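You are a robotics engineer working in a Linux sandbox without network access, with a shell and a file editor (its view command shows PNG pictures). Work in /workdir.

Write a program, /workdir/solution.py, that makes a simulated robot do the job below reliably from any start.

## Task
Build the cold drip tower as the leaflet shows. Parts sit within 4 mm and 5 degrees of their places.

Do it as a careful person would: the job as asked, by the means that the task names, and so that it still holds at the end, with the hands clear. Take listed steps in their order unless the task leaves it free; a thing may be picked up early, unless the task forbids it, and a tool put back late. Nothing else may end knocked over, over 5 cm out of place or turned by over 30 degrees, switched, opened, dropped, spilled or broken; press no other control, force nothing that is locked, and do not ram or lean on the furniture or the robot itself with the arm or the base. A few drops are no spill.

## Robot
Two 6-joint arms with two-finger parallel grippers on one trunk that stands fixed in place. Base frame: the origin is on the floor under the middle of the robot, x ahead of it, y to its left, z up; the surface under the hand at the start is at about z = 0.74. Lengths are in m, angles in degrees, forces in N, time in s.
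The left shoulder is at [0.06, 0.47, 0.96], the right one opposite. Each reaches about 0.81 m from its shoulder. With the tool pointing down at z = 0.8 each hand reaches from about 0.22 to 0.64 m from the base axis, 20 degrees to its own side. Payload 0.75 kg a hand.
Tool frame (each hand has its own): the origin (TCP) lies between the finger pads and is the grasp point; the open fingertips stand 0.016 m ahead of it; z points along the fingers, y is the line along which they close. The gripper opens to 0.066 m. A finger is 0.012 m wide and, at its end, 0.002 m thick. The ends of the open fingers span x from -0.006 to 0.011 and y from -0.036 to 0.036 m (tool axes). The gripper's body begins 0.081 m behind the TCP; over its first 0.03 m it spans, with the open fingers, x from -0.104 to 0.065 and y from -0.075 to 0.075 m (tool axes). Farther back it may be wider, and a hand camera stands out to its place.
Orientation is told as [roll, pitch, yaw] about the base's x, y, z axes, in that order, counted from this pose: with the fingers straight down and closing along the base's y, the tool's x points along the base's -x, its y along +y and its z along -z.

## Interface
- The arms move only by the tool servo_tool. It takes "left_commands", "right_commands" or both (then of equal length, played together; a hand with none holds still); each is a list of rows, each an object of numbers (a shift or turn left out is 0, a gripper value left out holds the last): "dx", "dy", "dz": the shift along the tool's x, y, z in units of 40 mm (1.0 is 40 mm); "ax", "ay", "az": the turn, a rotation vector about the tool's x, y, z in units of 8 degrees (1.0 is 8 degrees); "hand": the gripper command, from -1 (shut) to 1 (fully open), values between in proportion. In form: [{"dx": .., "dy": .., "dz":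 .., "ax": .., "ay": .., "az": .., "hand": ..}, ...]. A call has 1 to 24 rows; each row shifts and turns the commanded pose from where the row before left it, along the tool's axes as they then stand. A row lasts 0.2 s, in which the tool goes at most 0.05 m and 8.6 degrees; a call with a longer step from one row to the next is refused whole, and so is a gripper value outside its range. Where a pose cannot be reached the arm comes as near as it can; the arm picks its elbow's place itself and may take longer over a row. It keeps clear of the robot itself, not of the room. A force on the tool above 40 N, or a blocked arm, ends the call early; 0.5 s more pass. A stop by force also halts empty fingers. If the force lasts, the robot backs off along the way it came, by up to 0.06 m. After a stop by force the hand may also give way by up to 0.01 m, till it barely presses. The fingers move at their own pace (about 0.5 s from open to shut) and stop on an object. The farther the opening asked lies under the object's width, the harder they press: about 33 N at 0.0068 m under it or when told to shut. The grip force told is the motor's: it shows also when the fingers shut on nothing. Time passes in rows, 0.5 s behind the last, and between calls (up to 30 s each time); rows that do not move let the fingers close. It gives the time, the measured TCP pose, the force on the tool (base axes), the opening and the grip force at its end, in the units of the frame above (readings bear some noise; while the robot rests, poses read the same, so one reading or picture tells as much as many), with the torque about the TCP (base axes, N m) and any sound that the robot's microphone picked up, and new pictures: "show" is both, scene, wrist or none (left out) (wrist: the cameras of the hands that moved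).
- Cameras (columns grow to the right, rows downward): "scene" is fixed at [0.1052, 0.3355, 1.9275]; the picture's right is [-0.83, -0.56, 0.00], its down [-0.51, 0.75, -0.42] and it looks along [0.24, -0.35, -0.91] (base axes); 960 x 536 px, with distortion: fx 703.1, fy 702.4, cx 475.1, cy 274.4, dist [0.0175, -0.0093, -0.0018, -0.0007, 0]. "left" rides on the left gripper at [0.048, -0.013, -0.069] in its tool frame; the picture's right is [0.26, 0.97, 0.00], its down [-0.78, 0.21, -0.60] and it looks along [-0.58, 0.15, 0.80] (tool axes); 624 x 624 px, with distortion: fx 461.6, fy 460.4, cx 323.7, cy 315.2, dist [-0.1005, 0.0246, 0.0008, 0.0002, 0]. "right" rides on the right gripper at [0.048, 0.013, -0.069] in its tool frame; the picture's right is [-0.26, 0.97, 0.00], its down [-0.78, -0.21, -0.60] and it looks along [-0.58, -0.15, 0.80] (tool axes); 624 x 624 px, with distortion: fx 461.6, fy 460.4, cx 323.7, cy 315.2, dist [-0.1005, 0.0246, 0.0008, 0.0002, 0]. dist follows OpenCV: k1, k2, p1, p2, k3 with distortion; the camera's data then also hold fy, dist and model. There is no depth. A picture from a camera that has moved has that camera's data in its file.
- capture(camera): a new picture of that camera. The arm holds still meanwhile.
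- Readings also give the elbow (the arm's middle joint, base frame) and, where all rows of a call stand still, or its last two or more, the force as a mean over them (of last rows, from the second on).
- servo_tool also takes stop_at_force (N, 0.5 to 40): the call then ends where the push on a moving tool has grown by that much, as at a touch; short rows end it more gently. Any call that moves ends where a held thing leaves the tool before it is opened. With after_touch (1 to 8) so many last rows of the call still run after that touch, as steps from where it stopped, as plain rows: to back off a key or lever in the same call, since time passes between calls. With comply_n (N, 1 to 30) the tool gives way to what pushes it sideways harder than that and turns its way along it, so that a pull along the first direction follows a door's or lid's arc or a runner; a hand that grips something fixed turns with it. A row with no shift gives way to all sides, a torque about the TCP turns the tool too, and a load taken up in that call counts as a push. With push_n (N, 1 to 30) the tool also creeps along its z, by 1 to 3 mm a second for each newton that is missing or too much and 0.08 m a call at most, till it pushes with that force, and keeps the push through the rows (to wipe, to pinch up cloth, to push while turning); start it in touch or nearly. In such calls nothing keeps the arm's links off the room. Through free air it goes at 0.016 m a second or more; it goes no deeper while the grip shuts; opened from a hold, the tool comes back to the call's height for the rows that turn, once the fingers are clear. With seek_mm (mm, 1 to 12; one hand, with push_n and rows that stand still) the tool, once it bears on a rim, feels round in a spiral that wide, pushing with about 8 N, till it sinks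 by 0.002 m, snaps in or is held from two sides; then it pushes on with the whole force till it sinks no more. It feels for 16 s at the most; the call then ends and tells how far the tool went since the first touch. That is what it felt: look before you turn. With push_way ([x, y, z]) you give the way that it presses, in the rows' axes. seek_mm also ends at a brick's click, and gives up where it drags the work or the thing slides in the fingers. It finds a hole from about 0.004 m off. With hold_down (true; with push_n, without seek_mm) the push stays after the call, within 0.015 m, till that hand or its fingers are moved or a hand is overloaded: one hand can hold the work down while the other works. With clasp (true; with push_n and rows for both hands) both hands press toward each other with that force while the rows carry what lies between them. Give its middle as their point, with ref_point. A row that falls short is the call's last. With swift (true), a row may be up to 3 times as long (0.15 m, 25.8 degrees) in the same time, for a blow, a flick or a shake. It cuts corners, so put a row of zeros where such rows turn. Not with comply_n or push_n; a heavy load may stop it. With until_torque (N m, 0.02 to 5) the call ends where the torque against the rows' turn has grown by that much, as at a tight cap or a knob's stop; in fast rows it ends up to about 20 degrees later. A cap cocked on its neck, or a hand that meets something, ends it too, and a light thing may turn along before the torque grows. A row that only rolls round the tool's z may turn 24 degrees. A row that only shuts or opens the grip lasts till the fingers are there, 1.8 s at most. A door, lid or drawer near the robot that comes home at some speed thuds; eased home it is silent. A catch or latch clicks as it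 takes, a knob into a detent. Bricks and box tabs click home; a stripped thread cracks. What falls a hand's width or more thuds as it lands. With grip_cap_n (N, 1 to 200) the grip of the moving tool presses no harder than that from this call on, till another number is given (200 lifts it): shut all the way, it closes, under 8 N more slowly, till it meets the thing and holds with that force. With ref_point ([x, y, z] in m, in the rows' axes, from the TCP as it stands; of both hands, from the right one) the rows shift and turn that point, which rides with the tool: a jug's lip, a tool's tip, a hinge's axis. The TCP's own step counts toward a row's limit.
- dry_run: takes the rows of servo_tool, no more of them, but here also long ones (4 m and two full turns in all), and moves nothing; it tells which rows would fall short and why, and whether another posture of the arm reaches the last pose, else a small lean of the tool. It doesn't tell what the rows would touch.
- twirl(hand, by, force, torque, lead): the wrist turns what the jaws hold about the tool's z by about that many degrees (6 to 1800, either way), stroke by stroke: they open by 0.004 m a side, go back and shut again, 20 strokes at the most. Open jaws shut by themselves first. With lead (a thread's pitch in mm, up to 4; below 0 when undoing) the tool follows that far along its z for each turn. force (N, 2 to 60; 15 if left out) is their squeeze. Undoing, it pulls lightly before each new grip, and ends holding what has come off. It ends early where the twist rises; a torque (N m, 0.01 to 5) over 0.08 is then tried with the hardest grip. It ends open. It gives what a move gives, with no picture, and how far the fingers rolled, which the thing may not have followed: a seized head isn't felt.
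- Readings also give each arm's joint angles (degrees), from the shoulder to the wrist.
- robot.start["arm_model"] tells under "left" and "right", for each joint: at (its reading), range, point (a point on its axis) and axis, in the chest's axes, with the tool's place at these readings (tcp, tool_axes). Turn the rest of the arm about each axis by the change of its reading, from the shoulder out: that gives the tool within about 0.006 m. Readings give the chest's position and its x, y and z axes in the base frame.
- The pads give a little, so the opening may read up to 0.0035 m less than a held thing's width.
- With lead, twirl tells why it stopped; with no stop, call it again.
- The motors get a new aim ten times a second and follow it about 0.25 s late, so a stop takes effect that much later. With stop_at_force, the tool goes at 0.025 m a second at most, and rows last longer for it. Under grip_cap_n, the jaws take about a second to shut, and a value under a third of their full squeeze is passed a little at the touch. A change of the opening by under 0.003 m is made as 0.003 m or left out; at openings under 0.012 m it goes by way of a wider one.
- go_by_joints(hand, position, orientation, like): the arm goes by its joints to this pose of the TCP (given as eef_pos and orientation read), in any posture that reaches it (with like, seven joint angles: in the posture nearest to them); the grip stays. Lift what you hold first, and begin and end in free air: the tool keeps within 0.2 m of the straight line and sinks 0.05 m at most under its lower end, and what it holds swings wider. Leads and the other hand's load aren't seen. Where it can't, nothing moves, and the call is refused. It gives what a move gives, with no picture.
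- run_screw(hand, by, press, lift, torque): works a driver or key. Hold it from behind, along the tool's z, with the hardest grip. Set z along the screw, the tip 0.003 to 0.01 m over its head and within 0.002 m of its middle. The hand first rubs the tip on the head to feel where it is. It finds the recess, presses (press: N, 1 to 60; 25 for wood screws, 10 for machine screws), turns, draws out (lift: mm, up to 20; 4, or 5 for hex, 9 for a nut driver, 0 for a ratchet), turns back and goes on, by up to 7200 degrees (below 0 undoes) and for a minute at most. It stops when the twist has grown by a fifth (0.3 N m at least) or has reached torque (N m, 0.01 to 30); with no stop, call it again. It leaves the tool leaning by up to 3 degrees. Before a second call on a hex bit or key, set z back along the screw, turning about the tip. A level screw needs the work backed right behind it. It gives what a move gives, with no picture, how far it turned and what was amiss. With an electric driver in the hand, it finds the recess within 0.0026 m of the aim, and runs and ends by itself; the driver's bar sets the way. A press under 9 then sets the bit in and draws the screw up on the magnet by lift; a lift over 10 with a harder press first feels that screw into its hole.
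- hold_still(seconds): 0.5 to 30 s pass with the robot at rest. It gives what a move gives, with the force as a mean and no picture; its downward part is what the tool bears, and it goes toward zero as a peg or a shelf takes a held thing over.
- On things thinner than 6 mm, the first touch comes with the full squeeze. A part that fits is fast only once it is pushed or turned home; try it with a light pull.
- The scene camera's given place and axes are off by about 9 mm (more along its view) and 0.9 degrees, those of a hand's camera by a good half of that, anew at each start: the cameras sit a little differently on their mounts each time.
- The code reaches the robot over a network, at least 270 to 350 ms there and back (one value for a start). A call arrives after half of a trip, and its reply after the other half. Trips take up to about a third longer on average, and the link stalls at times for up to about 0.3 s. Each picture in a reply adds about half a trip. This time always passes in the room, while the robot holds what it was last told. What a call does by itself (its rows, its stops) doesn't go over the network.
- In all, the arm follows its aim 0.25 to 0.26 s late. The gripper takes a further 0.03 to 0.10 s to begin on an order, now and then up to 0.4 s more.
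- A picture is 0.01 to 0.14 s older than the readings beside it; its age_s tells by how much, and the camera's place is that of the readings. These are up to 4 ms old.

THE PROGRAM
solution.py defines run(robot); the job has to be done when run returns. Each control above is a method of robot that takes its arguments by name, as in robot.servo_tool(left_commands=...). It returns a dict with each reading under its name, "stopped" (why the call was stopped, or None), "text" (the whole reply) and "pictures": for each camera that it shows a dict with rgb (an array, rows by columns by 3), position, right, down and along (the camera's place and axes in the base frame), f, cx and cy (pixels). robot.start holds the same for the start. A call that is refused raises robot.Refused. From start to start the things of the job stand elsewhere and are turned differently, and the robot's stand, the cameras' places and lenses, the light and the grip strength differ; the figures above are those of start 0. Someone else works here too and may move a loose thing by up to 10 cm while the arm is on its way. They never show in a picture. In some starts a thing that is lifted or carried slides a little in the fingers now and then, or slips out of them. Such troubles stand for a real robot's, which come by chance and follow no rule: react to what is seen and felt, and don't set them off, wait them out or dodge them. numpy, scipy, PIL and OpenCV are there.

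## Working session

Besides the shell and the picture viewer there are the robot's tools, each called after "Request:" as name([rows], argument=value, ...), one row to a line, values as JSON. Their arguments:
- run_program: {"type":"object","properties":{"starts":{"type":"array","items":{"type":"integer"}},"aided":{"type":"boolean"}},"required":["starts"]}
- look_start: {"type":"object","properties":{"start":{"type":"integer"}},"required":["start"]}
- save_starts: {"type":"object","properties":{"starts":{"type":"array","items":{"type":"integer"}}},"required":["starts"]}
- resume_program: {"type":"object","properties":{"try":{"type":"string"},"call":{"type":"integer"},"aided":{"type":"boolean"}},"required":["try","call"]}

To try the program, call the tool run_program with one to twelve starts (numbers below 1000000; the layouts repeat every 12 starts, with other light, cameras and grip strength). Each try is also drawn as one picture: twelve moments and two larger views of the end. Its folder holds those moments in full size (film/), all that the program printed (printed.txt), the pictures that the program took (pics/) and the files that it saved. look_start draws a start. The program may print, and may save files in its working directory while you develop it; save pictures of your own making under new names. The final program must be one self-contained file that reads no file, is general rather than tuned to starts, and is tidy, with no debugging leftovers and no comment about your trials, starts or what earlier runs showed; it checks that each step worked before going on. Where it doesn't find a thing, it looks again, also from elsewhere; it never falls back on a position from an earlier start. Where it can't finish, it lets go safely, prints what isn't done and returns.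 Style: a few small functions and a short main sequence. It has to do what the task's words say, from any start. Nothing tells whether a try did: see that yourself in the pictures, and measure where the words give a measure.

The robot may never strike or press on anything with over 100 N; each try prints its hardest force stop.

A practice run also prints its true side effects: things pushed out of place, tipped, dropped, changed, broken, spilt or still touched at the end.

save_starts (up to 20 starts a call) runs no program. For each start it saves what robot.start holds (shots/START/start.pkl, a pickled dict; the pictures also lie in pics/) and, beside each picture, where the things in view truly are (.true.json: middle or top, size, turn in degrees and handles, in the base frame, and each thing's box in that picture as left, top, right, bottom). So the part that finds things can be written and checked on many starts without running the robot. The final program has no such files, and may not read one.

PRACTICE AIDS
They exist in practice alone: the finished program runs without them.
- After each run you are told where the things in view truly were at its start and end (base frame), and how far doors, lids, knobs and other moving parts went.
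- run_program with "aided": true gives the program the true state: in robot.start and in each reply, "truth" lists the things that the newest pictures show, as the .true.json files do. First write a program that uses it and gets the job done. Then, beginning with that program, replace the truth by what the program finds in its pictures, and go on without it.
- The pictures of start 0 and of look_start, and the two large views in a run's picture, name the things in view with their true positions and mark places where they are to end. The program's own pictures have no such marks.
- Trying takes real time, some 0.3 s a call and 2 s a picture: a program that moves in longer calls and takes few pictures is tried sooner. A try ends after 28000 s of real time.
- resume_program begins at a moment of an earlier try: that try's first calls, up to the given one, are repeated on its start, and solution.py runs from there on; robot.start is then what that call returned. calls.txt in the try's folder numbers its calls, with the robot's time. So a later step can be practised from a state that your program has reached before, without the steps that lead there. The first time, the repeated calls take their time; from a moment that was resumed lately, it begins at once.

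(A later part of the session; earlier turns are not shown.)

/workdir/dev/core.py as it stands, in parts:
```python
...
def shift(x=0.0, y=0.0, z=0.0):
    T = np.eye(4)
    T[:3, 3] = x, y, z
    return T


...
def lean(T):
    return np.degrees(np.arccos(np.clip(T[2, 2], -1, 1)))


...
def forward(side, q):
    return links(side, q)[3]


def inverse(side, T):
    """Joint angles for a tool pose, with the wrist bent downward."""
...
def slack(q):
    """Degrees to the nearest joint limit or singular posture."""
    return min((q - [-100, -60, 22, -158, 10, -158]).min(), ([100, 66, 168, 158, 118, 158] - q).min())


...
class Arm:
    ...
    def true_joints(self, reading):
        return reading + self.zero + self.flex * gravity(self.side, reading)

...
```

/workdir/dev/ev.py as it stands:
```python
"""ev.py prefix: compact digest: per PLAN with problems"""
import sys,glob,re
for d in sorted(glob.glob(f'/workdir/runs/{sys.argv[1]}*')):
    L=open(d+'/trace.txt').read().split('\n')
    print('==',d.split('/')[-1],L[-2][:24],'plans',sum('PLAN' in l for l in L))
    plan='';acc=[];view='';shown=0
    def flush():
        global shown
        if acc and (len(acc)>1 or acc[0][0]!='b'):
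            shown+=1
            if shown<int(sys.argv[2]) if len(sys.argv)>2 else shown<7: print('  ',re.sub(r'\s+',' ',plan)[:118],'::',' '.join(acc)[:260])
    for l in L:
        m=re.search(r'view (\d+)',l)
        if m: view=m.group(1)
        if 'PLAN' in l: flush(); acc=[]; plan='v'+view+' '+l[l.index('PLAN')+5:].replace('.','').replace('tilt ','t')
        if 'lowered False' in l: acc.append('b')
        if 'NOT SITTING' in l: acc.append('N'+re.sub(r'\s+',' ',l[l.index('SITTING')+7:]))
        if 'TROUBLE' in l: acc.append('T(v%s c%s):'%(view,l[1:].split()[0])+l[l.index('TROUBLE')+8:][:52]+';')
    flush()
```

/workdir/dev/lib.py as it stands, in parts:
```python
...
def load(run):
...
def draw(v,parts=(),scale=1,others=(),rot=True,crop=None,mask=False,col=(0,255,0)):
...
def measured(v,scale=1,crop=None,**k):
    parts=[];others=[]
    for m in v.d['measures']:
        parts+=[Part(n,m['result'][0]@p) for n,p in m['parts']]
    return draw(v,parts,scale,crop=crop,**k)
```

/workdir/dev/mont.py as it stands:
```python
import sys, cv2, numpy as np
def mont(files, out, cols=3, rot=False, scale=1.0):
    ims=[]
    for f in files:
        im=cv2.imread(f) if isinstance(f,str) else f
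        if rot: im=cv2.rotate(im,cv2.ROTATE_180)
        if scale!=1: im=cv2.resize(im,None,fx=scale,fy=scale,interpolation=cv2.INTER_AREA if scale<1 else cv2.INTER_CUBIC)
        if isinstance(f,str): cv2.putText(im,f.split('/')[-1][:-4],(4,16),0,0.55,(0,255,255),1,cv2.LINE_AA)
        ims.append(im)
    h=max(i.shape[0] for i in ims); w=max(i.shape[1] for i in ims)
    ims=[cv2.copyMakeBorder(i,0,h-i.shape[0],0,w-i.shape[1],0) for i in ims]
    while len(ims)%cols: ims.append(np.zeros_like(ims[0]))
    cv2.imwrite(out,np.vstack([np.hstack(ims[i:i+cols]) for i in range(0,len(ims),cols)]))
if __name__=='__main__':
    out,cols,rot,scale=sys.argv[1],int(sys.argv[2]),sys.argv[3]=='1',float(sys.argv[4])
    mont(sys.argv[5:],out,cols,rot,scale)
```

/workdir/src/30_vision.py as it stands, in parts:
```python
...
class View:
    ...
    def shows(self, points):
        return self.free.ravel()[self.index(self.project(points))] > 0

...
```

```bash
cd /workdir; python3 dev/ev.py 023 9
```

```text
== 023_start64 [481 1637s c206s] END plans 15
   v right t20 carafe [ 398 -182 740] hd 45 -> carafe [519 -27 762] hd 50 final :: T(v20 c55):the carafe is not where it was;
== 023_start65 [602 1847s c249s] END plans 19
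   v109 right t10 shelf [346 21 741] hd 60 -> shelf [ 490 -119 974] hd 59 final :: T(v112 c482):the shelf has slipped in the right hand;
== 023_start66 [511 1643s c212s] END plans 15
   v right t10 carafe [ 414 -418 740] hd 15 -> carafe [425 -67 762] hd 53 final :: T(v19 c50):the carafe is not where it was;
   v64 right t10 chamber [ 388 -299 740] hd 30 -> chamber [424 -67 862] hd 53 final :: T(v66 c246):the chamber has slipped in the right hand;
== 023_start67 [435 1514s c190s] END plans 13
== 023_start68 [544 1868s c333s] END plans 15
   v86 left t38 flask [318 -16 740] hd -90 -> flask [506 26 974] hd -44 final :: T(v89 c413):the flask has slipped in the left hand;
== 023_start69 [508 1637s c207s] END plans 14
   v43 left t10 shelf [352 178 740] hd -70 -> shelf [500 -10 862] hd -64 final :: T(v44 c170):the shelf is not where it was;
   v69 right t30 filter [ 652 -283 740] hd 15 -> filter [500 -9 880] hd 41 final :: N 3 [ 3.3 1.2 4.3 0.4 -0.6 -0.1] N 3 [ 3.3 -0.3 3.1 0.1 -0.3 -0.4]
   v85 left t38 pillar [578 192 752] hd -45 -> pillar [466 -64 874] hd -49 final :: b b
   v111 right t46 lid [ 417 -347 740] hd -60 -> lid [ 501 -12 1056] hd 41 final :: N 3 [ 1.5 -0.9 4.5 0.2 -0.4 -0.1]
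== 023_start70 [531 2391s c817s] END plans 10
   v42 left t0 shelf [358 224 740] hd -55 -> shelf [474 32 862] hd -66 final :: b T(v48 c201):the left arm can't reach there; T(v48 c201):the left arm can't reach there; N 4 [-0.4 -0.7 8.6 9.4 36.5 0.6] T(v48 c231):not to be seen: shelf;
   v48 left t10 pillar [494 345 752] hd -15 -> pillar [448 91 762] hd -52 final :: b T(v77 c284):the tower is not where it was; N 4 [ 0.7 -0.9 0.4 -4.4 -3.3 0. ]
   v111 left t20 pillar [394 255 740] hd -30 -> pillar [435 -19 762] hd -51 final :: T(v115 c407):the tower is not where it was; N 4 [ 0.2 -0.7 0.3 -3.5 -2.6 0.2]
   v119 left t30 pillar [ 276 -145 740] hd -75 -> pillar [537 25 762] hd -51 final :: b T(v136 c471):the left arm can't reach there; T(v140 c529):no carafe is within reach;
== 023_start71 [595 1785s c227s] END plans 18
   v117 right t30 lid [ 713 -425 740] hd 0 -> lid [ 450 -112 1056] hd 43 final :: T(v120 c533):the lid has slipped in the right hand;
== 023_start72 [582 1711s c225s] END plans 19
   v right t10 carafe [ 363 -215 740] hd 45 -> carafe [ 543 -123 762] hd 34 final :: T(v18 c48):the carafe is not where it was;
== 023_start73 [553 2045s c436s] END plans 13
    :: T(v c71):not to be seen: shelf; T(v c114):not to be seen: pillar;
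   v129 right t20 lid [ 513 -406 740] hd -15 -> lid [ 401 -67 1056] hd 55 final :: b b b
== 023_start74 [529 1704s c217s] END plans 18
== 023_start75 [614 1798s c227s] END plans 14
    :: T(v c93):not to be seen: shelf;
   v96 left t10 pillar [590 188 752] hd -30 -> pillar [447 66 874] hd -42 final :: b b b b b b T(v105 c463):the pillar does not go into its place;
```

```bash
cd /workdir; grep -v 'measure_load' runs/023_start70/trace.txt | cut -c1-230 | sed -n '1,130p'
```

```text
[52 222s c31s] CAL 13 13 [(array([-0.5, -0.3,  0.3,  1.4, -0.4, -1. ]), array([ 49.8,  11.6, -76.5])), (array([-0.9,  0. ,  0.1,  2.6, -0.2,  1. ]), array([ 42.5, -14.2, -65.4]))]
[52 286s c41s] CAL 13 13 [(array([-0.5, -0.3,  0.3,  1.4, -0.4, -1. ]), array([ 49.8,  11.6, -76.5])), (array([-0.8,  0. ,  0.1,  2.6, -0.2,  1. ]), array([ 42.5, -14.2, -65.4]))]
[52 325s c48s] CAL 13 13 [(array([-0.5, -0.3,  0.3,  1.4, -0.4, -1. ]), array([ 49.8,  11.6, -76.5])), (array([-0.8,  0. ,  0.1,  2.6, -0.2,  1. ]), array([ 42.5, -14.2, -65.4]))]
[52 434s c65s] AT SEAT 1 ['carafe', 'pillar', 'pillar', 'pillar', 'pillar', 'pillar', 'pillar', 'shelf', 'shelf', 'chamber', 'filter', 'flask', 'lid']
[54 752s c118s]   close look filter [ 315. -300.  740.] 0.58 1
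[54 752s c118s] FOUND True missing [] base [474.  32. 740.]; leaflet [615.  65. 740.]; pillar [551. 289. 752.]; shelf [358. 224. 740.]; shelf [332. 415. 740.]; carafe [ 303. -180.  740.]; chamber [ 409. -289.  740.]; pillar [495. 
[54 753s c119s] PLAN right tilt 30 carafe [ 303. -180.  740.] hd 90 -> carafe [474.  32. 762.] hd 54 final
[56 757s c120s]   view 19 measure_part carafe [ 0.1 -1.4  0.8 -0.4 -0.  -0. ] match 0.90 n 108
[58 760s c120s]   view 20 measure_part carafe [-0.1  0.   0.6  0.  -0.   0. ] match 0.77 n 104
[60 763s c120s]     grip 50.2 force 25.3
[66 780s c122s]   view 22 measure_tower base [-0.4 -0.4  0.6 -0.   0.   0.2] match 0.67 n 134
[70 787s c122s]   lowered True [-0.7  1.3  2.3  0.1 -0.1  0.2] F [-8.9, -8.9, 2.4]
[71 789s c123s]   view 23 measure_tower base [-0.2  0.1  0.8 -0.   0.  -0.2] match 0.62 n 119
[71 789s c123s]   sits 6 [-0.5  1.6  2.   0.3 -0.   0.2]
[75 795s c123s]   view 24 measure_part carafe [-0.7 -0.1 -0.1  0.   0.4 -0. ] match 0.65 n 109
[75 795s c123s]   sits 7 [-0.6  0.8 -0.1  0.3  0.2 -0. ]
[75 815s c129s] PLAN left tilt 30 pillar [495. 289. 752.] hd 15 -> pillar [537.  25. 762.] hd -36 final
[82 829s c129s]   view 25 measure_part pillar [ 0.8  0.1 -0.5 -0.  -0.   0. ] match 0.73 n 98
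[84 831s c130s]   view 26 measure_part pillar [ 0.4  0.3 -0.1 -0.1  0.1 -0. ] match 0.71 n 98
[86 833s c130s]     grip 20.6 force 24.8
[93 850s c132s]   view 28 measure_tower carafe [ 0. -0.  0.  0. -0. -0.] match 0.00 n 0
[98 856s c132s]   lowered True [-0.6  0.8  1.1  0.1  0.1 -0.1] F [-9.4, 8.8, 3.5]
[99 859s c132s]   view 29 measure_tower carafe [-0.   0.6 -0.1 -0.  -0.  -0. ] match 0.63 n 19
[99 859s c132s]   sits 6 [-0.6 -0.1  0.9 -0.1  0.1 -0.1]
[103 864s c133s]   view 30 measure_part pillar [-0.8  0.6  1.4 -0.   0.   0. ] match 0.81 n 93
[103 864s c133s]   sits 7 [-1.  -0.1  1.4 -0.   0.   0. ]
[103 875s c138s] PLAN left tilt 10 pillar [551. 289. 752.] hd -45 -> pillar [447.  91. 762.] hd -51 final
[108 885s c139s]   view 31 measure_part pillar [-0.6  0.5  0.8  0.  -0.  -0. ] match 0.78 n 119
[110 888s c139s]   view 32 measure_part pillar [-0.1  0.1  0.1 -0.1 -0.1  0. ] match 0.84 n 119
[116 892s c139s]     grip 20.6 force 24.5
[122 904s c141s]   view 34 measure_tower pillar [-0.   0.   0.8 -0.   0.  -0. ] match 0.66 n 159
[125 909s c141s]   lowered True [ 0.   0.2  1.3  0.   0.1 -0.1] F [-3.9, 4.4, 5.3]
[126 912s c142s]   view 35 measure_tower pillar [ 0.3 -0.2  1.  -0.   0.   0.2] match 0.72 n 156
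[126 912s c142s]   sits 6 [ 0.   0.2  1.3 -0.1  0.1 -0.3]
[130 918s c142s]   view 36 measure_part pillar [ 0.1  0.3 -0.1 -0.1  0.2  0. ] match 0.41 n 119
[130 918s c142s]   sits 7 [-0.3  0.  -0.1 -0.2  0.1  0. ]
[130 923s c145s] PLAN left tilt 20 pillar [494. 401. 752.] hd -30 -> pillar [436. -19. 762.] hd -51 final
[135 930s c145s]   view 37 measure_part pillar [-0.3  0.1 -0.2  0.1  0.2 -0. ] match 0.69 n 117
[137 933s c146s]   view 38 measure_part pillar [-0.2 -0.1 -0.   0.   0.1  0. ] match 0.65 n 115
[141 936s c146s]     grip 20.9 force 24.7
[148 955s c147s]   view 40 measure_tower pillar [ 0.2  0.3  0.3 -0.1 -0.1  0.4] match 0.45 n 168
[156 963s c147s]   lowered True [-0.6 -0.4  1.8  0.   0.3  0. ] F [-0.4, 0.5, 5.1]
[157 970s c149s]   view 41 measure_tower pillar [ 0.1 -0.2  0.7 -0.  -0.1 -0.1] match 0.48 n 130
[157 970s c149s]   sits 6 [-0.5 -0.3  1.6 -0.   0.3  0.1]
[161 977s c149s]   view 42 measure_part pillar [-1.2  1.2  1.3  0.   0.1  0. ] match 0.72 n 114
[161 977s c149s]   sits 7 [-1.7 -0.2  1.3 -0.   0.   0. ]
[161 980s c150s] PLAN left tilt 0 shelf [358. 224. 740.] hd -55 -> shelf [474.  32. 862.] hd -66 final
[166 989s c151s]   view 43 measure_part shelf [-0.6  0.   0.1 -0.1 -0.1 -0.2] match 0.78 n 212
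[168 993s c151s]   view 44 measure_part shelf [ 0.  0.  0.  0. -0.  0.] match 0.78 n 215
[171 996s c151s]     grip 29.0 force 24.6
[178 1014s c153s]   view 46 measure_tower pillar [-0.1  0.2  0.6  0.   0.   0.6] match 0.49 n 141
[187 1027s c153s]   lowered False [-2.6 -1.7 16.4 -0.5  1.7 -0. ] F [5.6, -6.6, 14.3]
[189 1032s c153s]   view 47 measure_tower pillar [-0.2  0.   0.6 -0.  -0.  -1.1] match 0.49 n 214
[198 1044s c153s]   lowered True [-0.9 -0.6  2.5  0.   0.  -0.1] F [16.0, -15.7, -0.3]
[199 1047s c154s]   view 48 measure_tower pillar [-0.2 -0.2  1.  -0.  -0.  -0.3] match 0.71 n 84
[199 1047s c154s]   sits 6 [-0.5 -0.9  2.5  0.  -0.1  0.3]
[201 1050s c154s] TROUBLE the left arm can't reach there
[201 1050s c154s] FREE HAND
[201 1050s c154s] TROUBLE the left arm can't reach there
[201 1050s c154s] FREE HAND
[231 1097s c158s]   NOT SITTING 4 [-0.4 -0.7  8.6  9.4 36.5  0.6]
[231 1097s c158s] AT SEAT 4 ['shelf']
[231 1103s c162s] FOUND False missing ['shelf'] base [473.  33. 740.]; leaflet [615.  65. 740.]; shelf [332. 415. 740.]; chamber [ 409. -289.  740.]; flask [ 437. -165.  740.]; lid [299.  -9. 740.]; pillar [550. 345. 752.]; pillar
[231 1103s c162s] FOUND True missing ['shelf'] base [473.  33. 740.]; leaflet [615.  65. 740.]; shelf [332. 415. 740.]; chamber [ 409. -289.  740.]; flask [ 437. -165.  740.]; lid [299.  -9. 740.]; pillar [550. 345. 752.]; pillar 
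[231 1103s c162s] TROUBLE not to be seen: shelf
[231 1103s c162s] FREE HAND
[258 1163s c171s] FOUND False missing ['shelf'] base [473.  33. 740.]; leaflet [615.  65. 740.]; shelf [332. 415. 740.]; chamber [ 409. -289.  740.]; flask [ 437. -165.  740.]; lid [299.  -9. 740.]; pillar [550. 345. 752.]; pillar
[258 1163s c171s] FOUND True missing ['shelf'] base [473.  33. 740.]; leaflet [615.  65. 740.]; shelf [332. 415. 740.]; chamber [ 409. -289.  740.]; flask [ 437. -165.  740.]; lid [299.  -9. 740.]; pillar [550. 345. 752.]; pillar 
[258 1168s c174s] PLAN left tilt 10 pillar [494. 345. 752.] hd -15 -> pillar [448.  91. 762.] hd -52 final
[262 1178s c175s]   view 73 measure_part pillar [-0.7  0.1  0.3 -0.  -0.1 -0. ] match 0.78 n 119
[264 1181s c175s]   view 74 measure_part pillar [-0.   0.2 -0.1  0.  -0.  -0. ] match 0.78 n 119
[268 1185s c175s]     grip 20.6 force 24.7
[274 1199s c177s]   view 76 measure_tower pillar [ 0.1  0.1  0.9 -0.   0.   0.3] match 0.36 n 185
[282 1213s c177s]   lowered False [ 1.2 10.5 15.7  0.6 -0.7  0.4] F [-0.9, 12.6, 18.4]
[284 1217s c178s]   view 77 measure_tower pillar [-0.4 -0.2  1.1  0.  -0.  -0.1] match 0.29 n 183
[284 1217s c178s] TROUBLE the tower is not where it was
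[284 1217s c178s] FREE HAND
[296 1236s c179s]   lowered True [ 1.3 -1.   0.4  0.  -0.3  0.3] F [0.8, -0.3, 5.9]
[297 1238s c179s]   sits 6 [ 0.8 -1.1  0.3  0.  -0.3  0.3]
[301 1242s c180s]   view 81 measure_part pillar [-1.1 -1.   0.3  0.  -0.   0. ] match 0.88 n 113
[328 1288s c186s]   NOT SITTING 4 [ 0.7 -0.9  0.4 -4.4 -3.3  0. ]
[328 1288s c186s] AT SEAT 2 ['pillar', 'pillar', 'shelf']
[331 1316s c196s]   close look pillar [ 374. -568.  740.] 0.11 1
[333 1319s c196s]   close look pillar [ 374. -569.  752.] 0.08 1
[335 1321s c196s]   close look pillar [ 392. -599.  752.] 0.09 1
[337 1324s c196s]   close look pillar [222. -87. 752.] 0.09 1
[337 1324s c196s] FOUND False missing ['pillar', 'pillar', 'shelf'] base [473.  33. 740.]; leaflet [615.  65. 740.]; shelf [332. 415. 740.]; chamber [ 409. -289.  740.]; flask [ 437. -165.  740.]; lid [299.  -9. 740.]; pillar [550
[341 1644s c385s]   close look pillar [503. 237. 751.] LYING 90 -24 0.79 1
[345 1650s c386s]   close look pillar [ 494. -557.  751.] LYING 90 180 0.21 1
[345 1650s c386s] FOUND True missing ['pillar', 'shelf'] base [473.  33. 740.]; leaflet [615.  65. 740.]; shelf [332. 415. 740.]; chamber [ 409. -289.  740.]; flask [ 437. -165.  740.]; lid [299.  -9. 740.]; pillar [550. 345. 752.
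[345 1691s c413s] PLAN left tilt 105 pillar [503. 237. 751.] LYING 90 -24 hd -24 -> pillar [366. 190. 751.] LYING 90 -120 hd -120 RELAY
[351 1714s c413s]   view 100 measure_part pillar [ 1.3 -0.5 -1.2 -0.  -0.  -0.2] match 0.86 n 70
[353 1717s c414s]   view 101 measure_part pillar [-0.1 -0.   0.6  0.   0.  -0.1] match 0.83 n 69
[355 1719s c414s]     grip 20.6 force 25.4
[364 1740s c415s]   lowered True [-1.3  1.8 -0.1  0.1 -0.1  0.5] F [3.1, -0.4, 7.5]
[365 1742s c415s]   sits 6 [-0.4  2.   1.4 -0.  -0.   0.4]
[369 1748s c416s]   view 105 measure_part pillar [-2.  -0.7 -0.7 -0.   0.  -0.2] match 0.91 n 67
[369 1756s c423s] PLAN left tilt 78 pillar [364. 189. 750.] LYING 90 -120 hd -120 -> pillar [ 275. -144.  740.] hd -105 RELAY
[373 1765s c423s]   view 106 measure_part pillar [ 0.3  0.5  0.8 -0.   0.  -0.2] match 0.95 n 71
[375 1769s c424s]   view 107 measure_part pillar [-0.2  0.   0.6  0.  -0.   0.1] match 0.93 n 71
[377 1772s c424s]     grip 20.9 force 24.9
[386 1792s c425s]   lowered True [ 1.1  1.6  3.2  0.3 -0.3  0.1] F [1.1, -1.4, 1.3]
[387 1794s c426s]   sits 6 [ 1.5  1.5  3.2  0.2 -0.2  0.1]
[391 1800s c426s]   view 111 measure_part pillar [ 1.  -1.6  0.2  0.  -0.1  0. ] match 0.92 n 67
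[391 1806s c432s] PLAN left tilt 20 pillar [394. 255. 740.] hd -30 -> pillar [435. -19. 762.] hd -51 final
[396 1816s c432s]   view 112 measure_part pillar [-0.2 -0.6  0.3 -0.   0.   0. ] match 0.87 n 119
[398 1818s c433s]   view 113 measure_part pillar [-0.1  0.2  0.4 -0.  -0.1  0. ] match 0.89 n 115
[400 1820s c433s]     grip 20.6 force 24.6
[407 1836s c436s]   view 115 measure_tower carafe [ 1.  -0.3  0.1  0.1  0.  -0. ] match 0.24 n 95
[407 1836s c436s] TROUBLE the tower is not where it was
[407 1836s c436s] FREE HAND
[415 1851s c438s]   lowered True [ 1.4 -0.3  0.9 -0.  -0.2  0. ] F [-0.4, -0.6, 6.7]
[416 1853s c438s]   sits 6 [ 1.7 -0.4  0.7  0.1 -0.1 -0. ]
[420 1857s c439s]   view 119 measure_part pillar [ 1.1 -0.5  0.6 -0.1 -0.   0. ] match 0.86 n 107
[449 1900s c448s]   NOT SITTING 4 [ 0.2 -0.7  0.3 -3.5 -2.6  0.2]
[449 1900s c448s] AT SEAT 2 ['shelf']
[449 1910s c457s] FOUND False missing ['shelf'] base [473.  33. 740.]; leaflet [615.  65. 740.]; shelf [332. 415. 740.]; chamber [ 409. -289.  740.]; flask [ 437. -165.  740.]; lid [299.  -9. 740.]; pillar [550. 345. 752.]; pillar
[449 1910s c457s] FOUND True missing ['shelf'] base [473.  33. 740.]; leaflet [615.  65. 740.]; shelf [332. 415. 740.]; chamber [ 409. -289.  740.]; flask [ 437. -165.  740.]; lid [299.  -9. 740.]; pillar [550. 345. 752.]; pillar 
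[449 1917s c464s] PLAN left tilt 30 pillar [ 276. -145.  740.] hd -75 -> pillar [537.  25. 762.] hd -51 final
[456 1933s c465s]   view 132 measure_part pillar [-0.6 -0.8  1.3 -0.1  0.1  0. ] match 0.95 n 98
[458 1935s c465s]   view 133 measure_part pillar [-0.2  0.1  0.3 -0.1 -0.  -0. ] match 0.93 n 95
[460 1937s c465s]     grip 20.6 force 25.4
[468 1950s c467s]   view 135 measure_tower carafe [-0.  0.  0.  0.  0.  0.] match 0.00 n 0
[469 1952s c467s]   lowered False [ 4.2  7.1 27.4  0.2 -1.3  0.7] F [-9.3, 10.2, 1.0]
[471 1955s c467s]   view 136 measure_tower carafe [-0. -0.  0. -0. -0.  0.] match 0.00 n 9
[471 1955s c467s] TROUBLE the left arm can't reach there
[471 1955s c467s] FREE HAND
[479 1971s c469s]   lowered True [-0.6 -0.1  1.4 -0.1  0.1 -0.1] F [-4.7, 7.9, 6.3]
[480 1972s c470s]   sits 6 [-1.8 -0.3  1.4 -0.1  1.3 -0.1]
[484 1976s c470s]   view 140 measure_part pillar [-1.   1.7  0.9 -0.   0.   0. ] match 0.84 n 120
```

```bash
cd /workdir/dev; cat > q1.py <<'E'
from lib import *
arms,V,calls=load('023_start70')
for i in (46,47,48,135,136):
    v=V[i]; q=v.arm.true_joints(v.reading); T=forward('left',q)
    print(i,q,slack(q),T[:3,3],'tilt',180-lean(T))
    for b in (10,25,35,45,55,65):
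        qq=inverse('left',T@shift(z=-b)); print('   ',b,qq.round(1),round(slack(qq),1))
for c in calls[196:204]: print(c[0],{k:(len(x) if isinstance(x,list) else x) for k,x in c[1].items()},c[2].get('left_eef_pos'),c[2].get('left_opening'),c[2].get('left_joint angles'))
print(calls[0][2].keys())
E
OMP_NUM_THREADS=1 python3 q1.py; python3 - <<'E'
import pickle,glob
s=pickle.load(open(sorted(glob.glob('/workdir/shots/*/start.pkl'))[0],'rb'))
for j in s['arm_model']['left']['joints'] if 'joints' in s['arm_model']['left'] else s['arm_model']['left'].items(): print(j)
E
```

```text
46 [-44.91  46.42  43.37  -0.08  90.59  20.3 ] 19.578643782244576 [454.34  76.54 924.77] tilt 0.3873632374952649
    10 [-44.9  46.5  41.3  -0.1  92.6  20.3] 19.3
    25 [-44.9  47.   37.6  -0.1  95.8  20.3] 15.6
    35 [-44.9  47.5  34.6  -0.1  98.2  20.3] 12.6
    45 [-44.9  48.4  31.1  -0.1 100.9  20.3] 9.1
    55 [-44.9  49.7  26.6  -0.1 104.1  20.3] 4.6
    65 [-44.9  52.2  19.7  -0.1 108.5  20.3] -2.3
47 [-44.94  44.87  45.3   -0.03  87.82  19.84] 21.13182565893809 [456.97  73.77 929.86] tilt 2.014765262528954
    10 [-44.9  44.8  43.5  -0.   89.7  19.8] 21.2
    25 [-44.9  44.9  40.5  -0.   92.6  19.8] 18.5
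    35 [-44.9  45.2  38.1  -0.   94.8  19.8] 16.1
    45 [-44.9  45.6  35.3  -0.   97.1  19.8] 13.3
    55 [-44.9  46.3  32.   -0.   99.6  19.8] 10.0
    65 [-44.9  47.4  27.9  -0.  102.6  19.8] 5.9
48 [-46.01  56.31  33.14   2.95  97.51  20.76] 9.693841332745137 [455.2   75.38 881.53] tilt 7.555324584742181
    10 [-46.1  57.1  29.6   3.  100.2  20.8] 7.6
    25 [-46.1  59.6  21.9   3.  105.4  21.1] -0.1
    35 [-46.2  64.   11.2   3.1 111.7  21.4] -10.8
    45 [-46.2  63.2  11.2   3.1 112.6  21.4] -10.8
    55 [-46.3  62.3  11.2   3.2 113.4  21.4] -10.8
    65 [-46.3  61.4  11.2   3.2 114.3  21.4] -10.8
135 [-41.11  47.21  53.07  -6.16  49.77  12.56] 18.793678645839087 [543.37  26.5  894.15] tilt 30.446005795070477
    10 [-41.   45.4  54.7  -6.2  49.9  12.7] 20.6
    25 [-40.9  42.9  57.   -6.3  50.2  12.8] 23.1
    35 [-40.8  41.2  58.3  -6.3  50.5  12.8] 24.8
    45 [-40.7  39.6  59.6  -6.3  50.9  12.9] 26.4
    55 [-40.6  38.   60.7  -6.3  51.4  13. ] 28.0
    65 [-40.5  36.5  61.7  -6.4  51.9  13. ] 29.5
136 [-41.4   54.31  37.96  -3.78  63.99  10.15] 11.694213589614826 [546.29  25.52 892.16] tilt 24.023869697137656
    10 [-41.3  52.5  39.6  -3.8  64.1  10.2] 13.5
    25 [-41.2  50.1  41.7  -3.8  64.5  10.3] 15.9
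    35 [-41.2  48.5  42.9  -3.8  64.9  10.3] 17.5
    45 [-41.1  47.   43.9  -3.9  65.3  10.4] 19.0
    55 [-41.1  45.6  44.8  -3.9  65.8  10.4] 20.4
    65 [-41.   44.2  45.6  -3.9  66.4  10.4] 21.8
servo_tool {'left_commands': 6} [0.4543, 0.0753, 0.8959] 0.029 [45.2, 56.5, 0.0, 30.1, -0.4, 100.6, -20.0]
servo_tool {'left_commands': 7} [0.4544, 0.0749, 0.8814] 0.029 [45.2, 56.3, 0.0, 33.2, -0.4, 97.6, -19.9]
capture {'camera': 'left'} None None None
servo_tool {'left_commands': 1} [0.4545, 0.0748, 0.8811] 0.04 [45.2, 56.2, 0.0, 33.5, -0.4, 97.3, -19.8]
servo_tool {'left_commands': 7} [0.4566, 0.0732, 0.9076] 0.04 [45.2, 59.6, 0.0, 21.7, -0.4, 105.8, -20.1]
servo_tool {'left_commands': 18} [0.2914, 0.3577, 1.0808] 0.04 [19.3, -12.6, 0.0, 100.9, 8.8, 102.3, 32.6]
servo_tool {'left_commands': 1} [0.2903, 0.3579, 1.0805] 0.0661 [19.2, -13.0, 0.0, 101.2, 8.8, 102.1, 32.6]
capture {'camera': 'left'} None None None
dict_keys(['stopped', 'time', 'left_eef_pos', 'left_orientation', 'left_force', 'left_wrist_torque', 'left_opening', 'left_finger_force', 'left_joint angles', 'left_elbow', 'right_eef_pos', 'right_orientation', 'right_force', 'right_wrist_torque', 'right_opening', 'right_finger_force', 'right_joint angles', 'right_elbow', 'chest position', 'chest axes'])
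('at', [-32.96, 1.85, 0.0, 86.58, -0.06, 93.16, -32.84])
('range', [[-175.0, 175.0], [-104.0, 70.0], [0.0, 0.0], [2.0, 178.0], [-175.0, 175.0], [-105.0, 126.0], [-175.0, 175.0]])
('point', [[0.06, 0.47, -0.0481], [0.06, 0.47, 0.0], [0.06, 0.47, 0.0], [0.118, 0.5076, 0.2979], [0.2858, 0.6164, 0.3034], [0.3696, 0.6708, 0.3062], [0.3672, 0.6693, 0.2015]])
('axis', [[0.0, 0.0, -1.0], [-0.5441, 0.839, 0.0], [0.0, 0.0, 0.0], [-0.5441, 0.839, 0.0], [-0.8387, -0.5439, -0.0274], [-0.5442, 0.839, 0.0011], [0.0238, 0.0141, 0.9996]])
('slides', [False, False, False, False, False, False, False])
('tcp', [0.365, 0.668, 0.1065])
('tool_axes', [[-0.9997, -0.0028, 0.023], [-0.0031, 0.9999, -0.014], [-0.023, -0.0141, -0.9996]])
```

View /workdir/runs/023_start70/film.png

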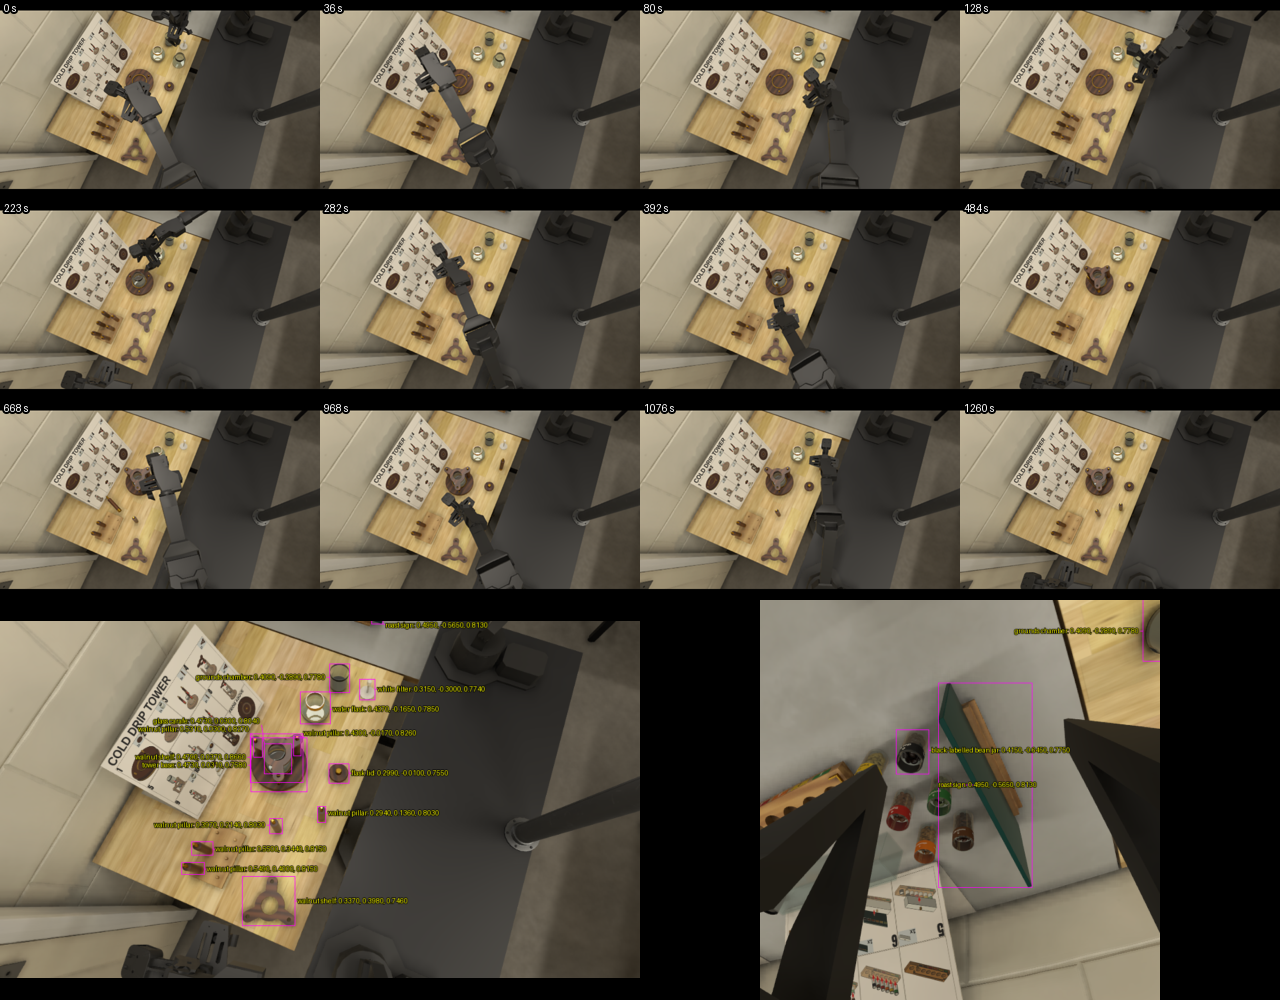

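```bash
cd /workdir/dev; cat > q2.py <<'E'
from lib import *
arms,V,calls=load('023_start70')
c=np.array([474,32,850.])
ims=[draw(V[i],crop=(c,130),scale=1.2) for i in range(46,66) if V[i].shows(c[None])[0] or i<49][:8]
ims=[cv2.resize(i,(312,312)) for i in ims]
cv2.imwrite('../v/a.png',np.vstack([np.hstack(ims[:4]),np.hstack((ims[4:]+ims)[:4])]))
E
OMP_NUM_THREADS=1 python3 q2.py; grep -n 'view 4[5678] measure_load' ../runs/023_start70/trace.txt | cut -c1-130
```

```text
117:[174 1001s c151s]   view 45 measure_load shelf [-0.1 -0.1 -0.4 -0.  -0.1  0.6] match 0.85 n 120
118:[174 1001s c152s]   view 45 measure_load shelf [-0.1 -0.1 -0.3  0.  -0.2  0.6] match 0.83 n 121
119:[178 1013s c152s]   view 46 measure_load shelf [ 0.   0.   0.1  0.  -0.   0. ] match 0.75 n 120
120:[178 1013s c153s]   view 46 measure_load shelf [ 0.   0.   0.2  0.1 -0.1  0. ] match 0.75 n 121
123:[189 1032s c153s]   view 47 measure_load shelf [ 0.1 -0.3 -8.9 -0.3 -0.1  0.3] match 0.24 n 117
124:[189 1032s c153s]   view 47 measure_load shelf [ 0.1  0.  -0.3  0.4 -7.3 -0.7] match 0.74 n 113
127:[199 1046s c154s]   view 48 measure_load shelf [-0.1  0.1  0.1 -0.   0.   0. ] match 0.78 n 93
128:[199 1046s c154s]   view 48 measure_load shelf [-0.3  0.3  0.3  0.1 -0.1  0.2] match 0.75 n 94
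```

View /workdir/v/a.png

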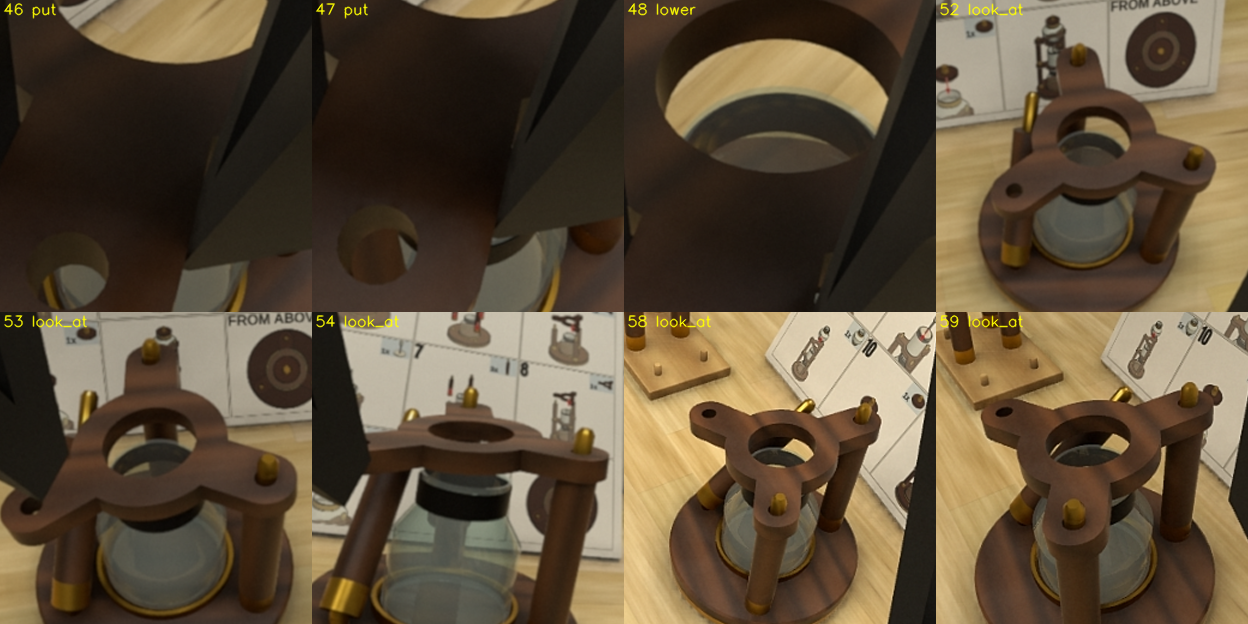

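```bash
cd /workdir/dev; cat > q2.py <<'E'
from lib import *
arms,V,calls=load('023_start70')
ims=[cv2.resize(measured(V[i]),(420,420)) for i in (35,36,42,46,47,48)]
cv2.imwrite('../v/a.png',np.vstack([np.hstack(ims[:3]),np.hstack(ims[3:])]))
for c in calls[178:200]: 
    if c[0]!='capture': print(len(c[1].get('left_commands',[])),np.array(c[2].get('left_eef_pos'))*1000,c[2].get('left_orientation'),c[2].get('left_force'))
    else: print('cap')
E
OMP_NUM_THREADS=1 python3 q2.py
```

```text
3 [454.   75.5 916.1] [-2.5, -1.0, -62.8] [13.0, -12.0, 1.1]
1 [453.   75.1 912.2] [-2.3, -0.7, -62.7] [1.9, -0.4, 3.2]
1 [450.5  75.8 911.6] [-2.8, -0.2, -62.8] [-10.0, 9.8, -2.1]
1 [452.6  75.  911.8] [-2.5, -0.8, -62.8] [-0.2, 0.8, 0.3]
1 [453.   74.7 911.7] [-2.5, -0.9, -62.8] [0.5, -0.7, 0.9]
1 [451.9  76.5 909.1] [-2.6, 0.1, -62.8] [-13.9, 12.5, -3.4]
1 [452.9  74.9 911.1] [-2.7, -0.5, -62.9] [12.7, -11.9, -1.0]
7 [454.   75.7 896. ] [-2.3, -1.1, -62.7] [7.0, -7.8, 1.0]
7 [455.   74.6 895.1] [-2.0, -2.2, -62.6] [5.6, -6.6, 14.3]
9 [455.6  73.6 927.1] [-1.9, -2.6, -62.8] [-3.7, 3.0, -5.0]
cap
5 [454.6  76.  912. ] [-1.9, 6.6, -65.2] [-13.6, 13.4, -1.8]
1 [453.6  74.7 912.2] [-1.8, 6.5, -65.4] [16.5, -16.7, -0.3]
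1 [453.   78.  904.1] [-2.4, 7.1, -65.2] [-11.8, 11.8, -2.5]
1 [453.9  76.4 909.1] [-2.1, 7.0, -65.1] [-14.5, 14.6, -3.3]
1 [452.1  76.  909.6] [-2.0, 6.8, -65.5] [17.2, -17.4, 1.1]
1 [452.1  75.8 907.4] [-2.1, 7.1, -65.1] [-9.0, 7.6, -1.6]
1 [453.3  76.2 907.8] [-2.2, 6.9, -65.5] [-14.7, 14.1, -2.5]
6 [454.3  75.3 895.9] [-2.1, 6.8, -65.2] [18.7, -18.6, -0.3]
7 [454.4  74.9 881.4] [-2.1, 6.7, -65.1] [16.0, -15.7, -0.3]
cap
1 [454.5  74.8 881.1] [-2.0, 6.6, -65.1] [17.5, -17.0, -0.1]
```

View /workdir/v/a.png

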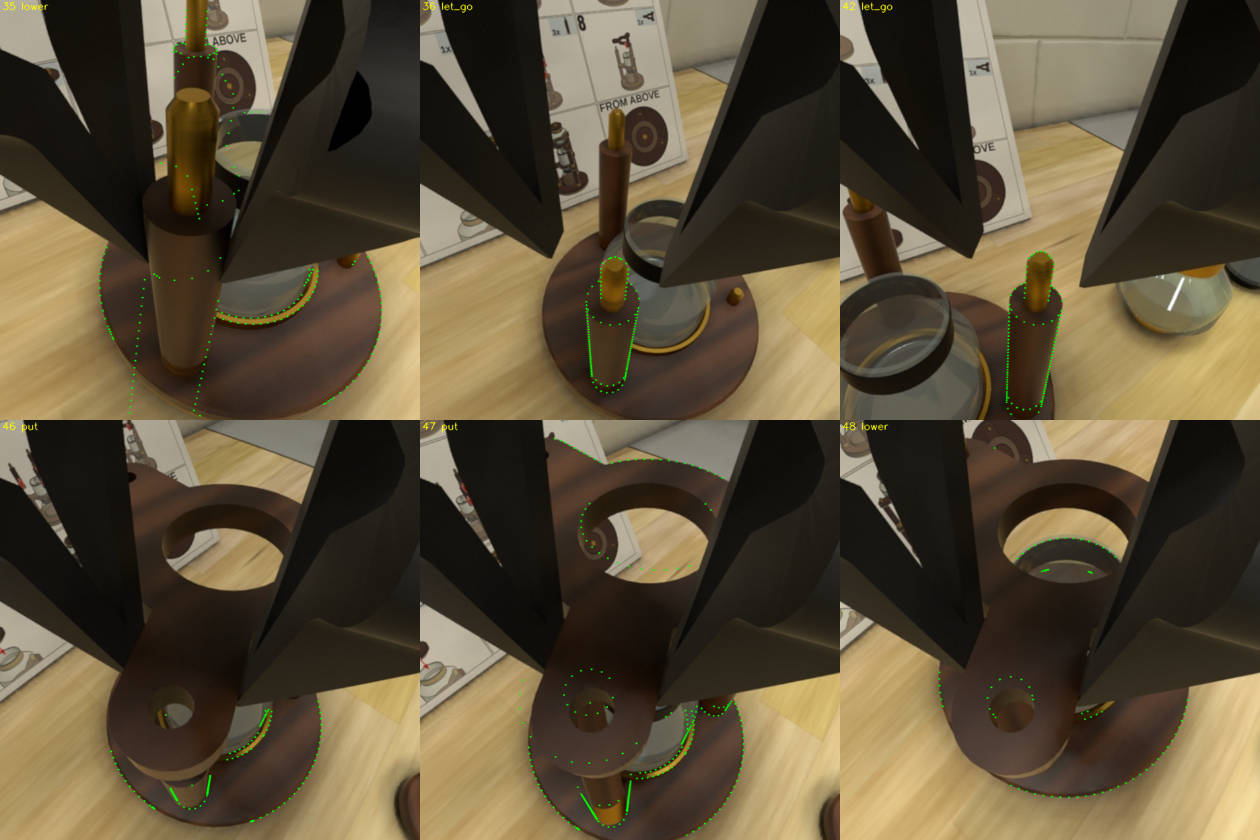

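```bash
cd /workdir; sed -n '/PLAN left tilt 10 pillar \[590/,$p' runs/023_start75/trace.txt | awk '/PLAN/{n++} n<=2' | awk '!/measure_load/ || (++k<=2) {print} !/measure_load/{k=0}' | cut -c1-150 | head -70
```

```text
[394 1333s c186s] PLAN left tilt 10 pillar [590. 188. 752.] hd -30 -> pillar [447.  66. 874.] hd -42 final
[398 1339s c187s]   view 97 measure_part pillar [-1.2  0.4  0.9  0.1  0.1 -0. ] match 0.80 n 119
[400 1342s c187s]   view 98 measure_part pillar [-0.5  0.   0.  -0.  -0.  -0. ] match 0.77 n 119
[404 1345s c187s]     grip 20.9 force 31.1
[407 1350s c188s]   view 99 measure_load pillar [ 1.1 -0.2  1.7 -0.5  0.   0.1] match 0.89 n 96
[407 1350s c188s]   view 99 measure_load pillar [ 1.1 -0.2  1.7 -0.5  0.   0.1] match 0.90 n 96
[411 1362s c189s]   view 100 measure_tower pillar [ 0.   1.1  0.5  0.1 -0.1 -0.3] match 0.56 n 479
[419 1371s c189s]   lowered False [ 2.5 -1.2 15.7 -0.3 -1.   0.1] F [11.7, -11.5, 7.6]
[421 1375s c189s]   view 101 measure_load pillar [-0.   0.  -0.1 -0.   0.  -0. ] match 0.75 n 95
[421 1375s c190s]   view 101 measure_load pillar [-0.1  0.   0.   0.   0.2  0. ] match 0.74 n 95
[421 1375s c190s]   view 101 measure_tower pillar [ 0.4 -0.4  0.6  0.1 -0.  -0.1] match 0.57 n 436
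[429 1385s c190s]   lowered False [ 2.7 -0.5 15.8 -0.2 -1.1 -0. ] F [8.1, -8.5, 6.5]
[431 1389s c190s]   view 102 measure_load pillar [-0.   0.   0.1  0.1  0.  -0. ] match 0.70 n 95
[431 1389s c190s]   view 102 measure_load pillar [-0.1  0.   0.3  0.1  0.1 -0. ] match 0.70 n 95
[431 1390s c191s]   view 102 measure_tower pillar [ 0.   0.   0.5  0.1 -0.  -0. ] match 0.57 n 451
[435 1395s c191s]   lowered False [ 2.2  0.1 15.8 -0.1 -1.3  0. ] F [9.3, -9.9, 9.6]
[437 1398s c191s]   view 103 measure_load pillar [ 0.1  0.  -0.1 -0.   0.  -0. ] match 0.74 n 95
[437 1398s c191s]   view 103 measure_load pillar [-0.   0.   0.1  0.   0.3 -0. ] match 0.75 n 95
[437 1399s c191s]   view 103 measure_tower pillar [ 0.3  0.1  0.7  0.1 -0.   0. ] match 0.57 n 440
[442 1405s c191s]   lowered False [ 2.1 -0.3 15.5 -0.  -1.1 -0.1] F [11.1, -11.5, 7.6]
[444 1412s c192s]   view 104 measure_load pillar [-0. -0.  0.  0.  0. -0.] match 0.70 n 95
[444 1412s c192s]   view 104 measure_load pillar [-0.1  0.   0.2  0.1  0.2 -0. ] match 0.68 n 95
[444 1413s c192s]   view 104 measure_tower pillar [-0.2 -0.   0.6  0.1 -0.   0. ] match 0.57 n 455
[452 1425s c192s]   lowered False [ 2.8 -0.2 15.6 -0.1 -1.4  0.1] F [9.6, -8.7, 10.6]
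[454 1429s c193s]   view 105 measure_load pillar [ 0.  0. -0. -0.  0. -0.] match 0.73 n 95
[454 1430s c193s]   view 105 measure_load pillar [-0.1  0.   0.1  0.   0.2  0. ] match 0.73 n 95
[454 1430s c193s]   view 105 measure_tower pillar [ 0.  -0.   0.7  0.1 -0.   0. ] match 0.59 n 433
[462 1441s c193s]   lowered False [ 2.5 -0.1 16.  -0.1 -1.2 -0. ] F [10.1, -11.2, 9.3]
[463 1444s c193s] TROUBLE the pillar does not go into its place
[463 1444s c193s] FREE HAND
[465 1446s c193s]   view 106 measure_load pillar [ 0.1 -0.  -0.1  0.1  0.1 -0. ] match 0.68 n 95
[465 1446s c193s]   view 106 measure_load pillar [-0.1  0.   0.2  0.1  0.4 -0. ] match 0.70 n 95
[470 1459s c194s]   lowered True [-0.4  1.3  1.6  0.2  0.1  0.2] F [0.0, 0.3, 6.2]
[471 1461s c194s]   view 108 measure_load pillar [-0.1  0.   0.1 -0.   0.   0. ] match 0.90 n 96
[471 1461s c194s]   view 108 measure_load pillar [-0.1  0.   0.2  0.   0.   0. ] match 0.90 n 96
[471 1461s c194s]   sits 6 [-0.1  1.4  1.8  0.2  0.   0.1]
[475 1467s c195s]   view 109 measure_part pillar [-0.4  1.2  1.5  0.2  0.1  0. ] match 0.87 n 119
[504 1549s c206s]   close look flask [ 569. -313.  740.] 0.78 1
[504 1549s c206s] FOUND True missing [] base [495.  23. 740.]; leaflet [634.  38. 740.]; lid [ 469. -252.  740.]; shelf [330. 414. 740.]; pillar [527.
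[504 1550s c207s] PLAN left tilt 10 pillar [527. 425. 741.] hd -0 -> pillar [448.  67. 874.] hd -43 final
[510 1561s c207s]   view 123 measure_part pillar [-0.2  0.1  0.6  0.  -0.  -0. ] match 0.86 n 119
[512 1565s c208s]   view 124 measure_part pillar [-0.1 -0.5 -0.1 -0.  -0.1 -0. ] match 0.88 n 120
[515 1569s c208s]     grip 20.9 force 31.0
[518 1575s c208s]   view 125 measure_load pillar [-0.6 -0.2  1.2  0.4 -0.1 -0.1] match 0.96 n 97
[518 1575s c208s]   view 125 measure_load pillar [-0.5 -0.2  1.1  0.4 -0.2 -0.1] match 0.96 n 97
[521 1586s c209s]   view 126 measure_tower pillar [ 0.   0.1  0.5  0.1 -0.   0.1] match 0.58 n 458
[525 1593s c209s]   lowered True [ 1.5 -0.9  3.8 -0.1 -0.4 -0.1] F [0.5, -1.3, 2.8]
[526 1596s c210s]   view 127 measure_load pillar [ 0.1 -0.1 -0.1  0.  -0.  -0. ] match 0.71 n 96
[526 1596s c210s]   view 127 measure_load pillar [ 0.1 -0.1 -0.1  0.  -0.1 -0. ] match 0.71 n 96
[526 1597s c210s]   view 127 measure_tower pillar [-0.5  0.3  0.4  0.1 -0.   0. ] match 0.56 n 412
[526 1597s c210s]   sits 6 [ 2.1 -0.4  3.5 -0.2 -0.4 -0.2]
[530 1605s c210s]   view 128 measure_part pillar [ 3.3 -1.5 -0.9  0.3 -0.3 -0. ] match 0.55 n 108
[530 1605s c210s]   sits 7 [ 3.5  1.5 -0.9  0.4 -0.  -0. ]
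```

```bash
cd /workdir/dev; cat > q2.py <<'E'
from lib import *
arms,V,calls=load('023_start75')
ims=[cv2.resize(measured(V[i]),(620,620)) for i in (100,102)]
cv2.imwrite('../v/a.png',np.hstack(ims))
E
OMP_NUM_THREADS=1 python3 q2.py; sed -n '58,75p' lib.py
```

```text
def measured(v,scale=1,crop=None,**k):
    parts=[];others=[]
    for m in v.d['measures']:
        parts+=[Part(n,m['result'][0]@p) for n,p in m['parts']]
    return draw(v,parts,scale,crop=crop,**k)
```

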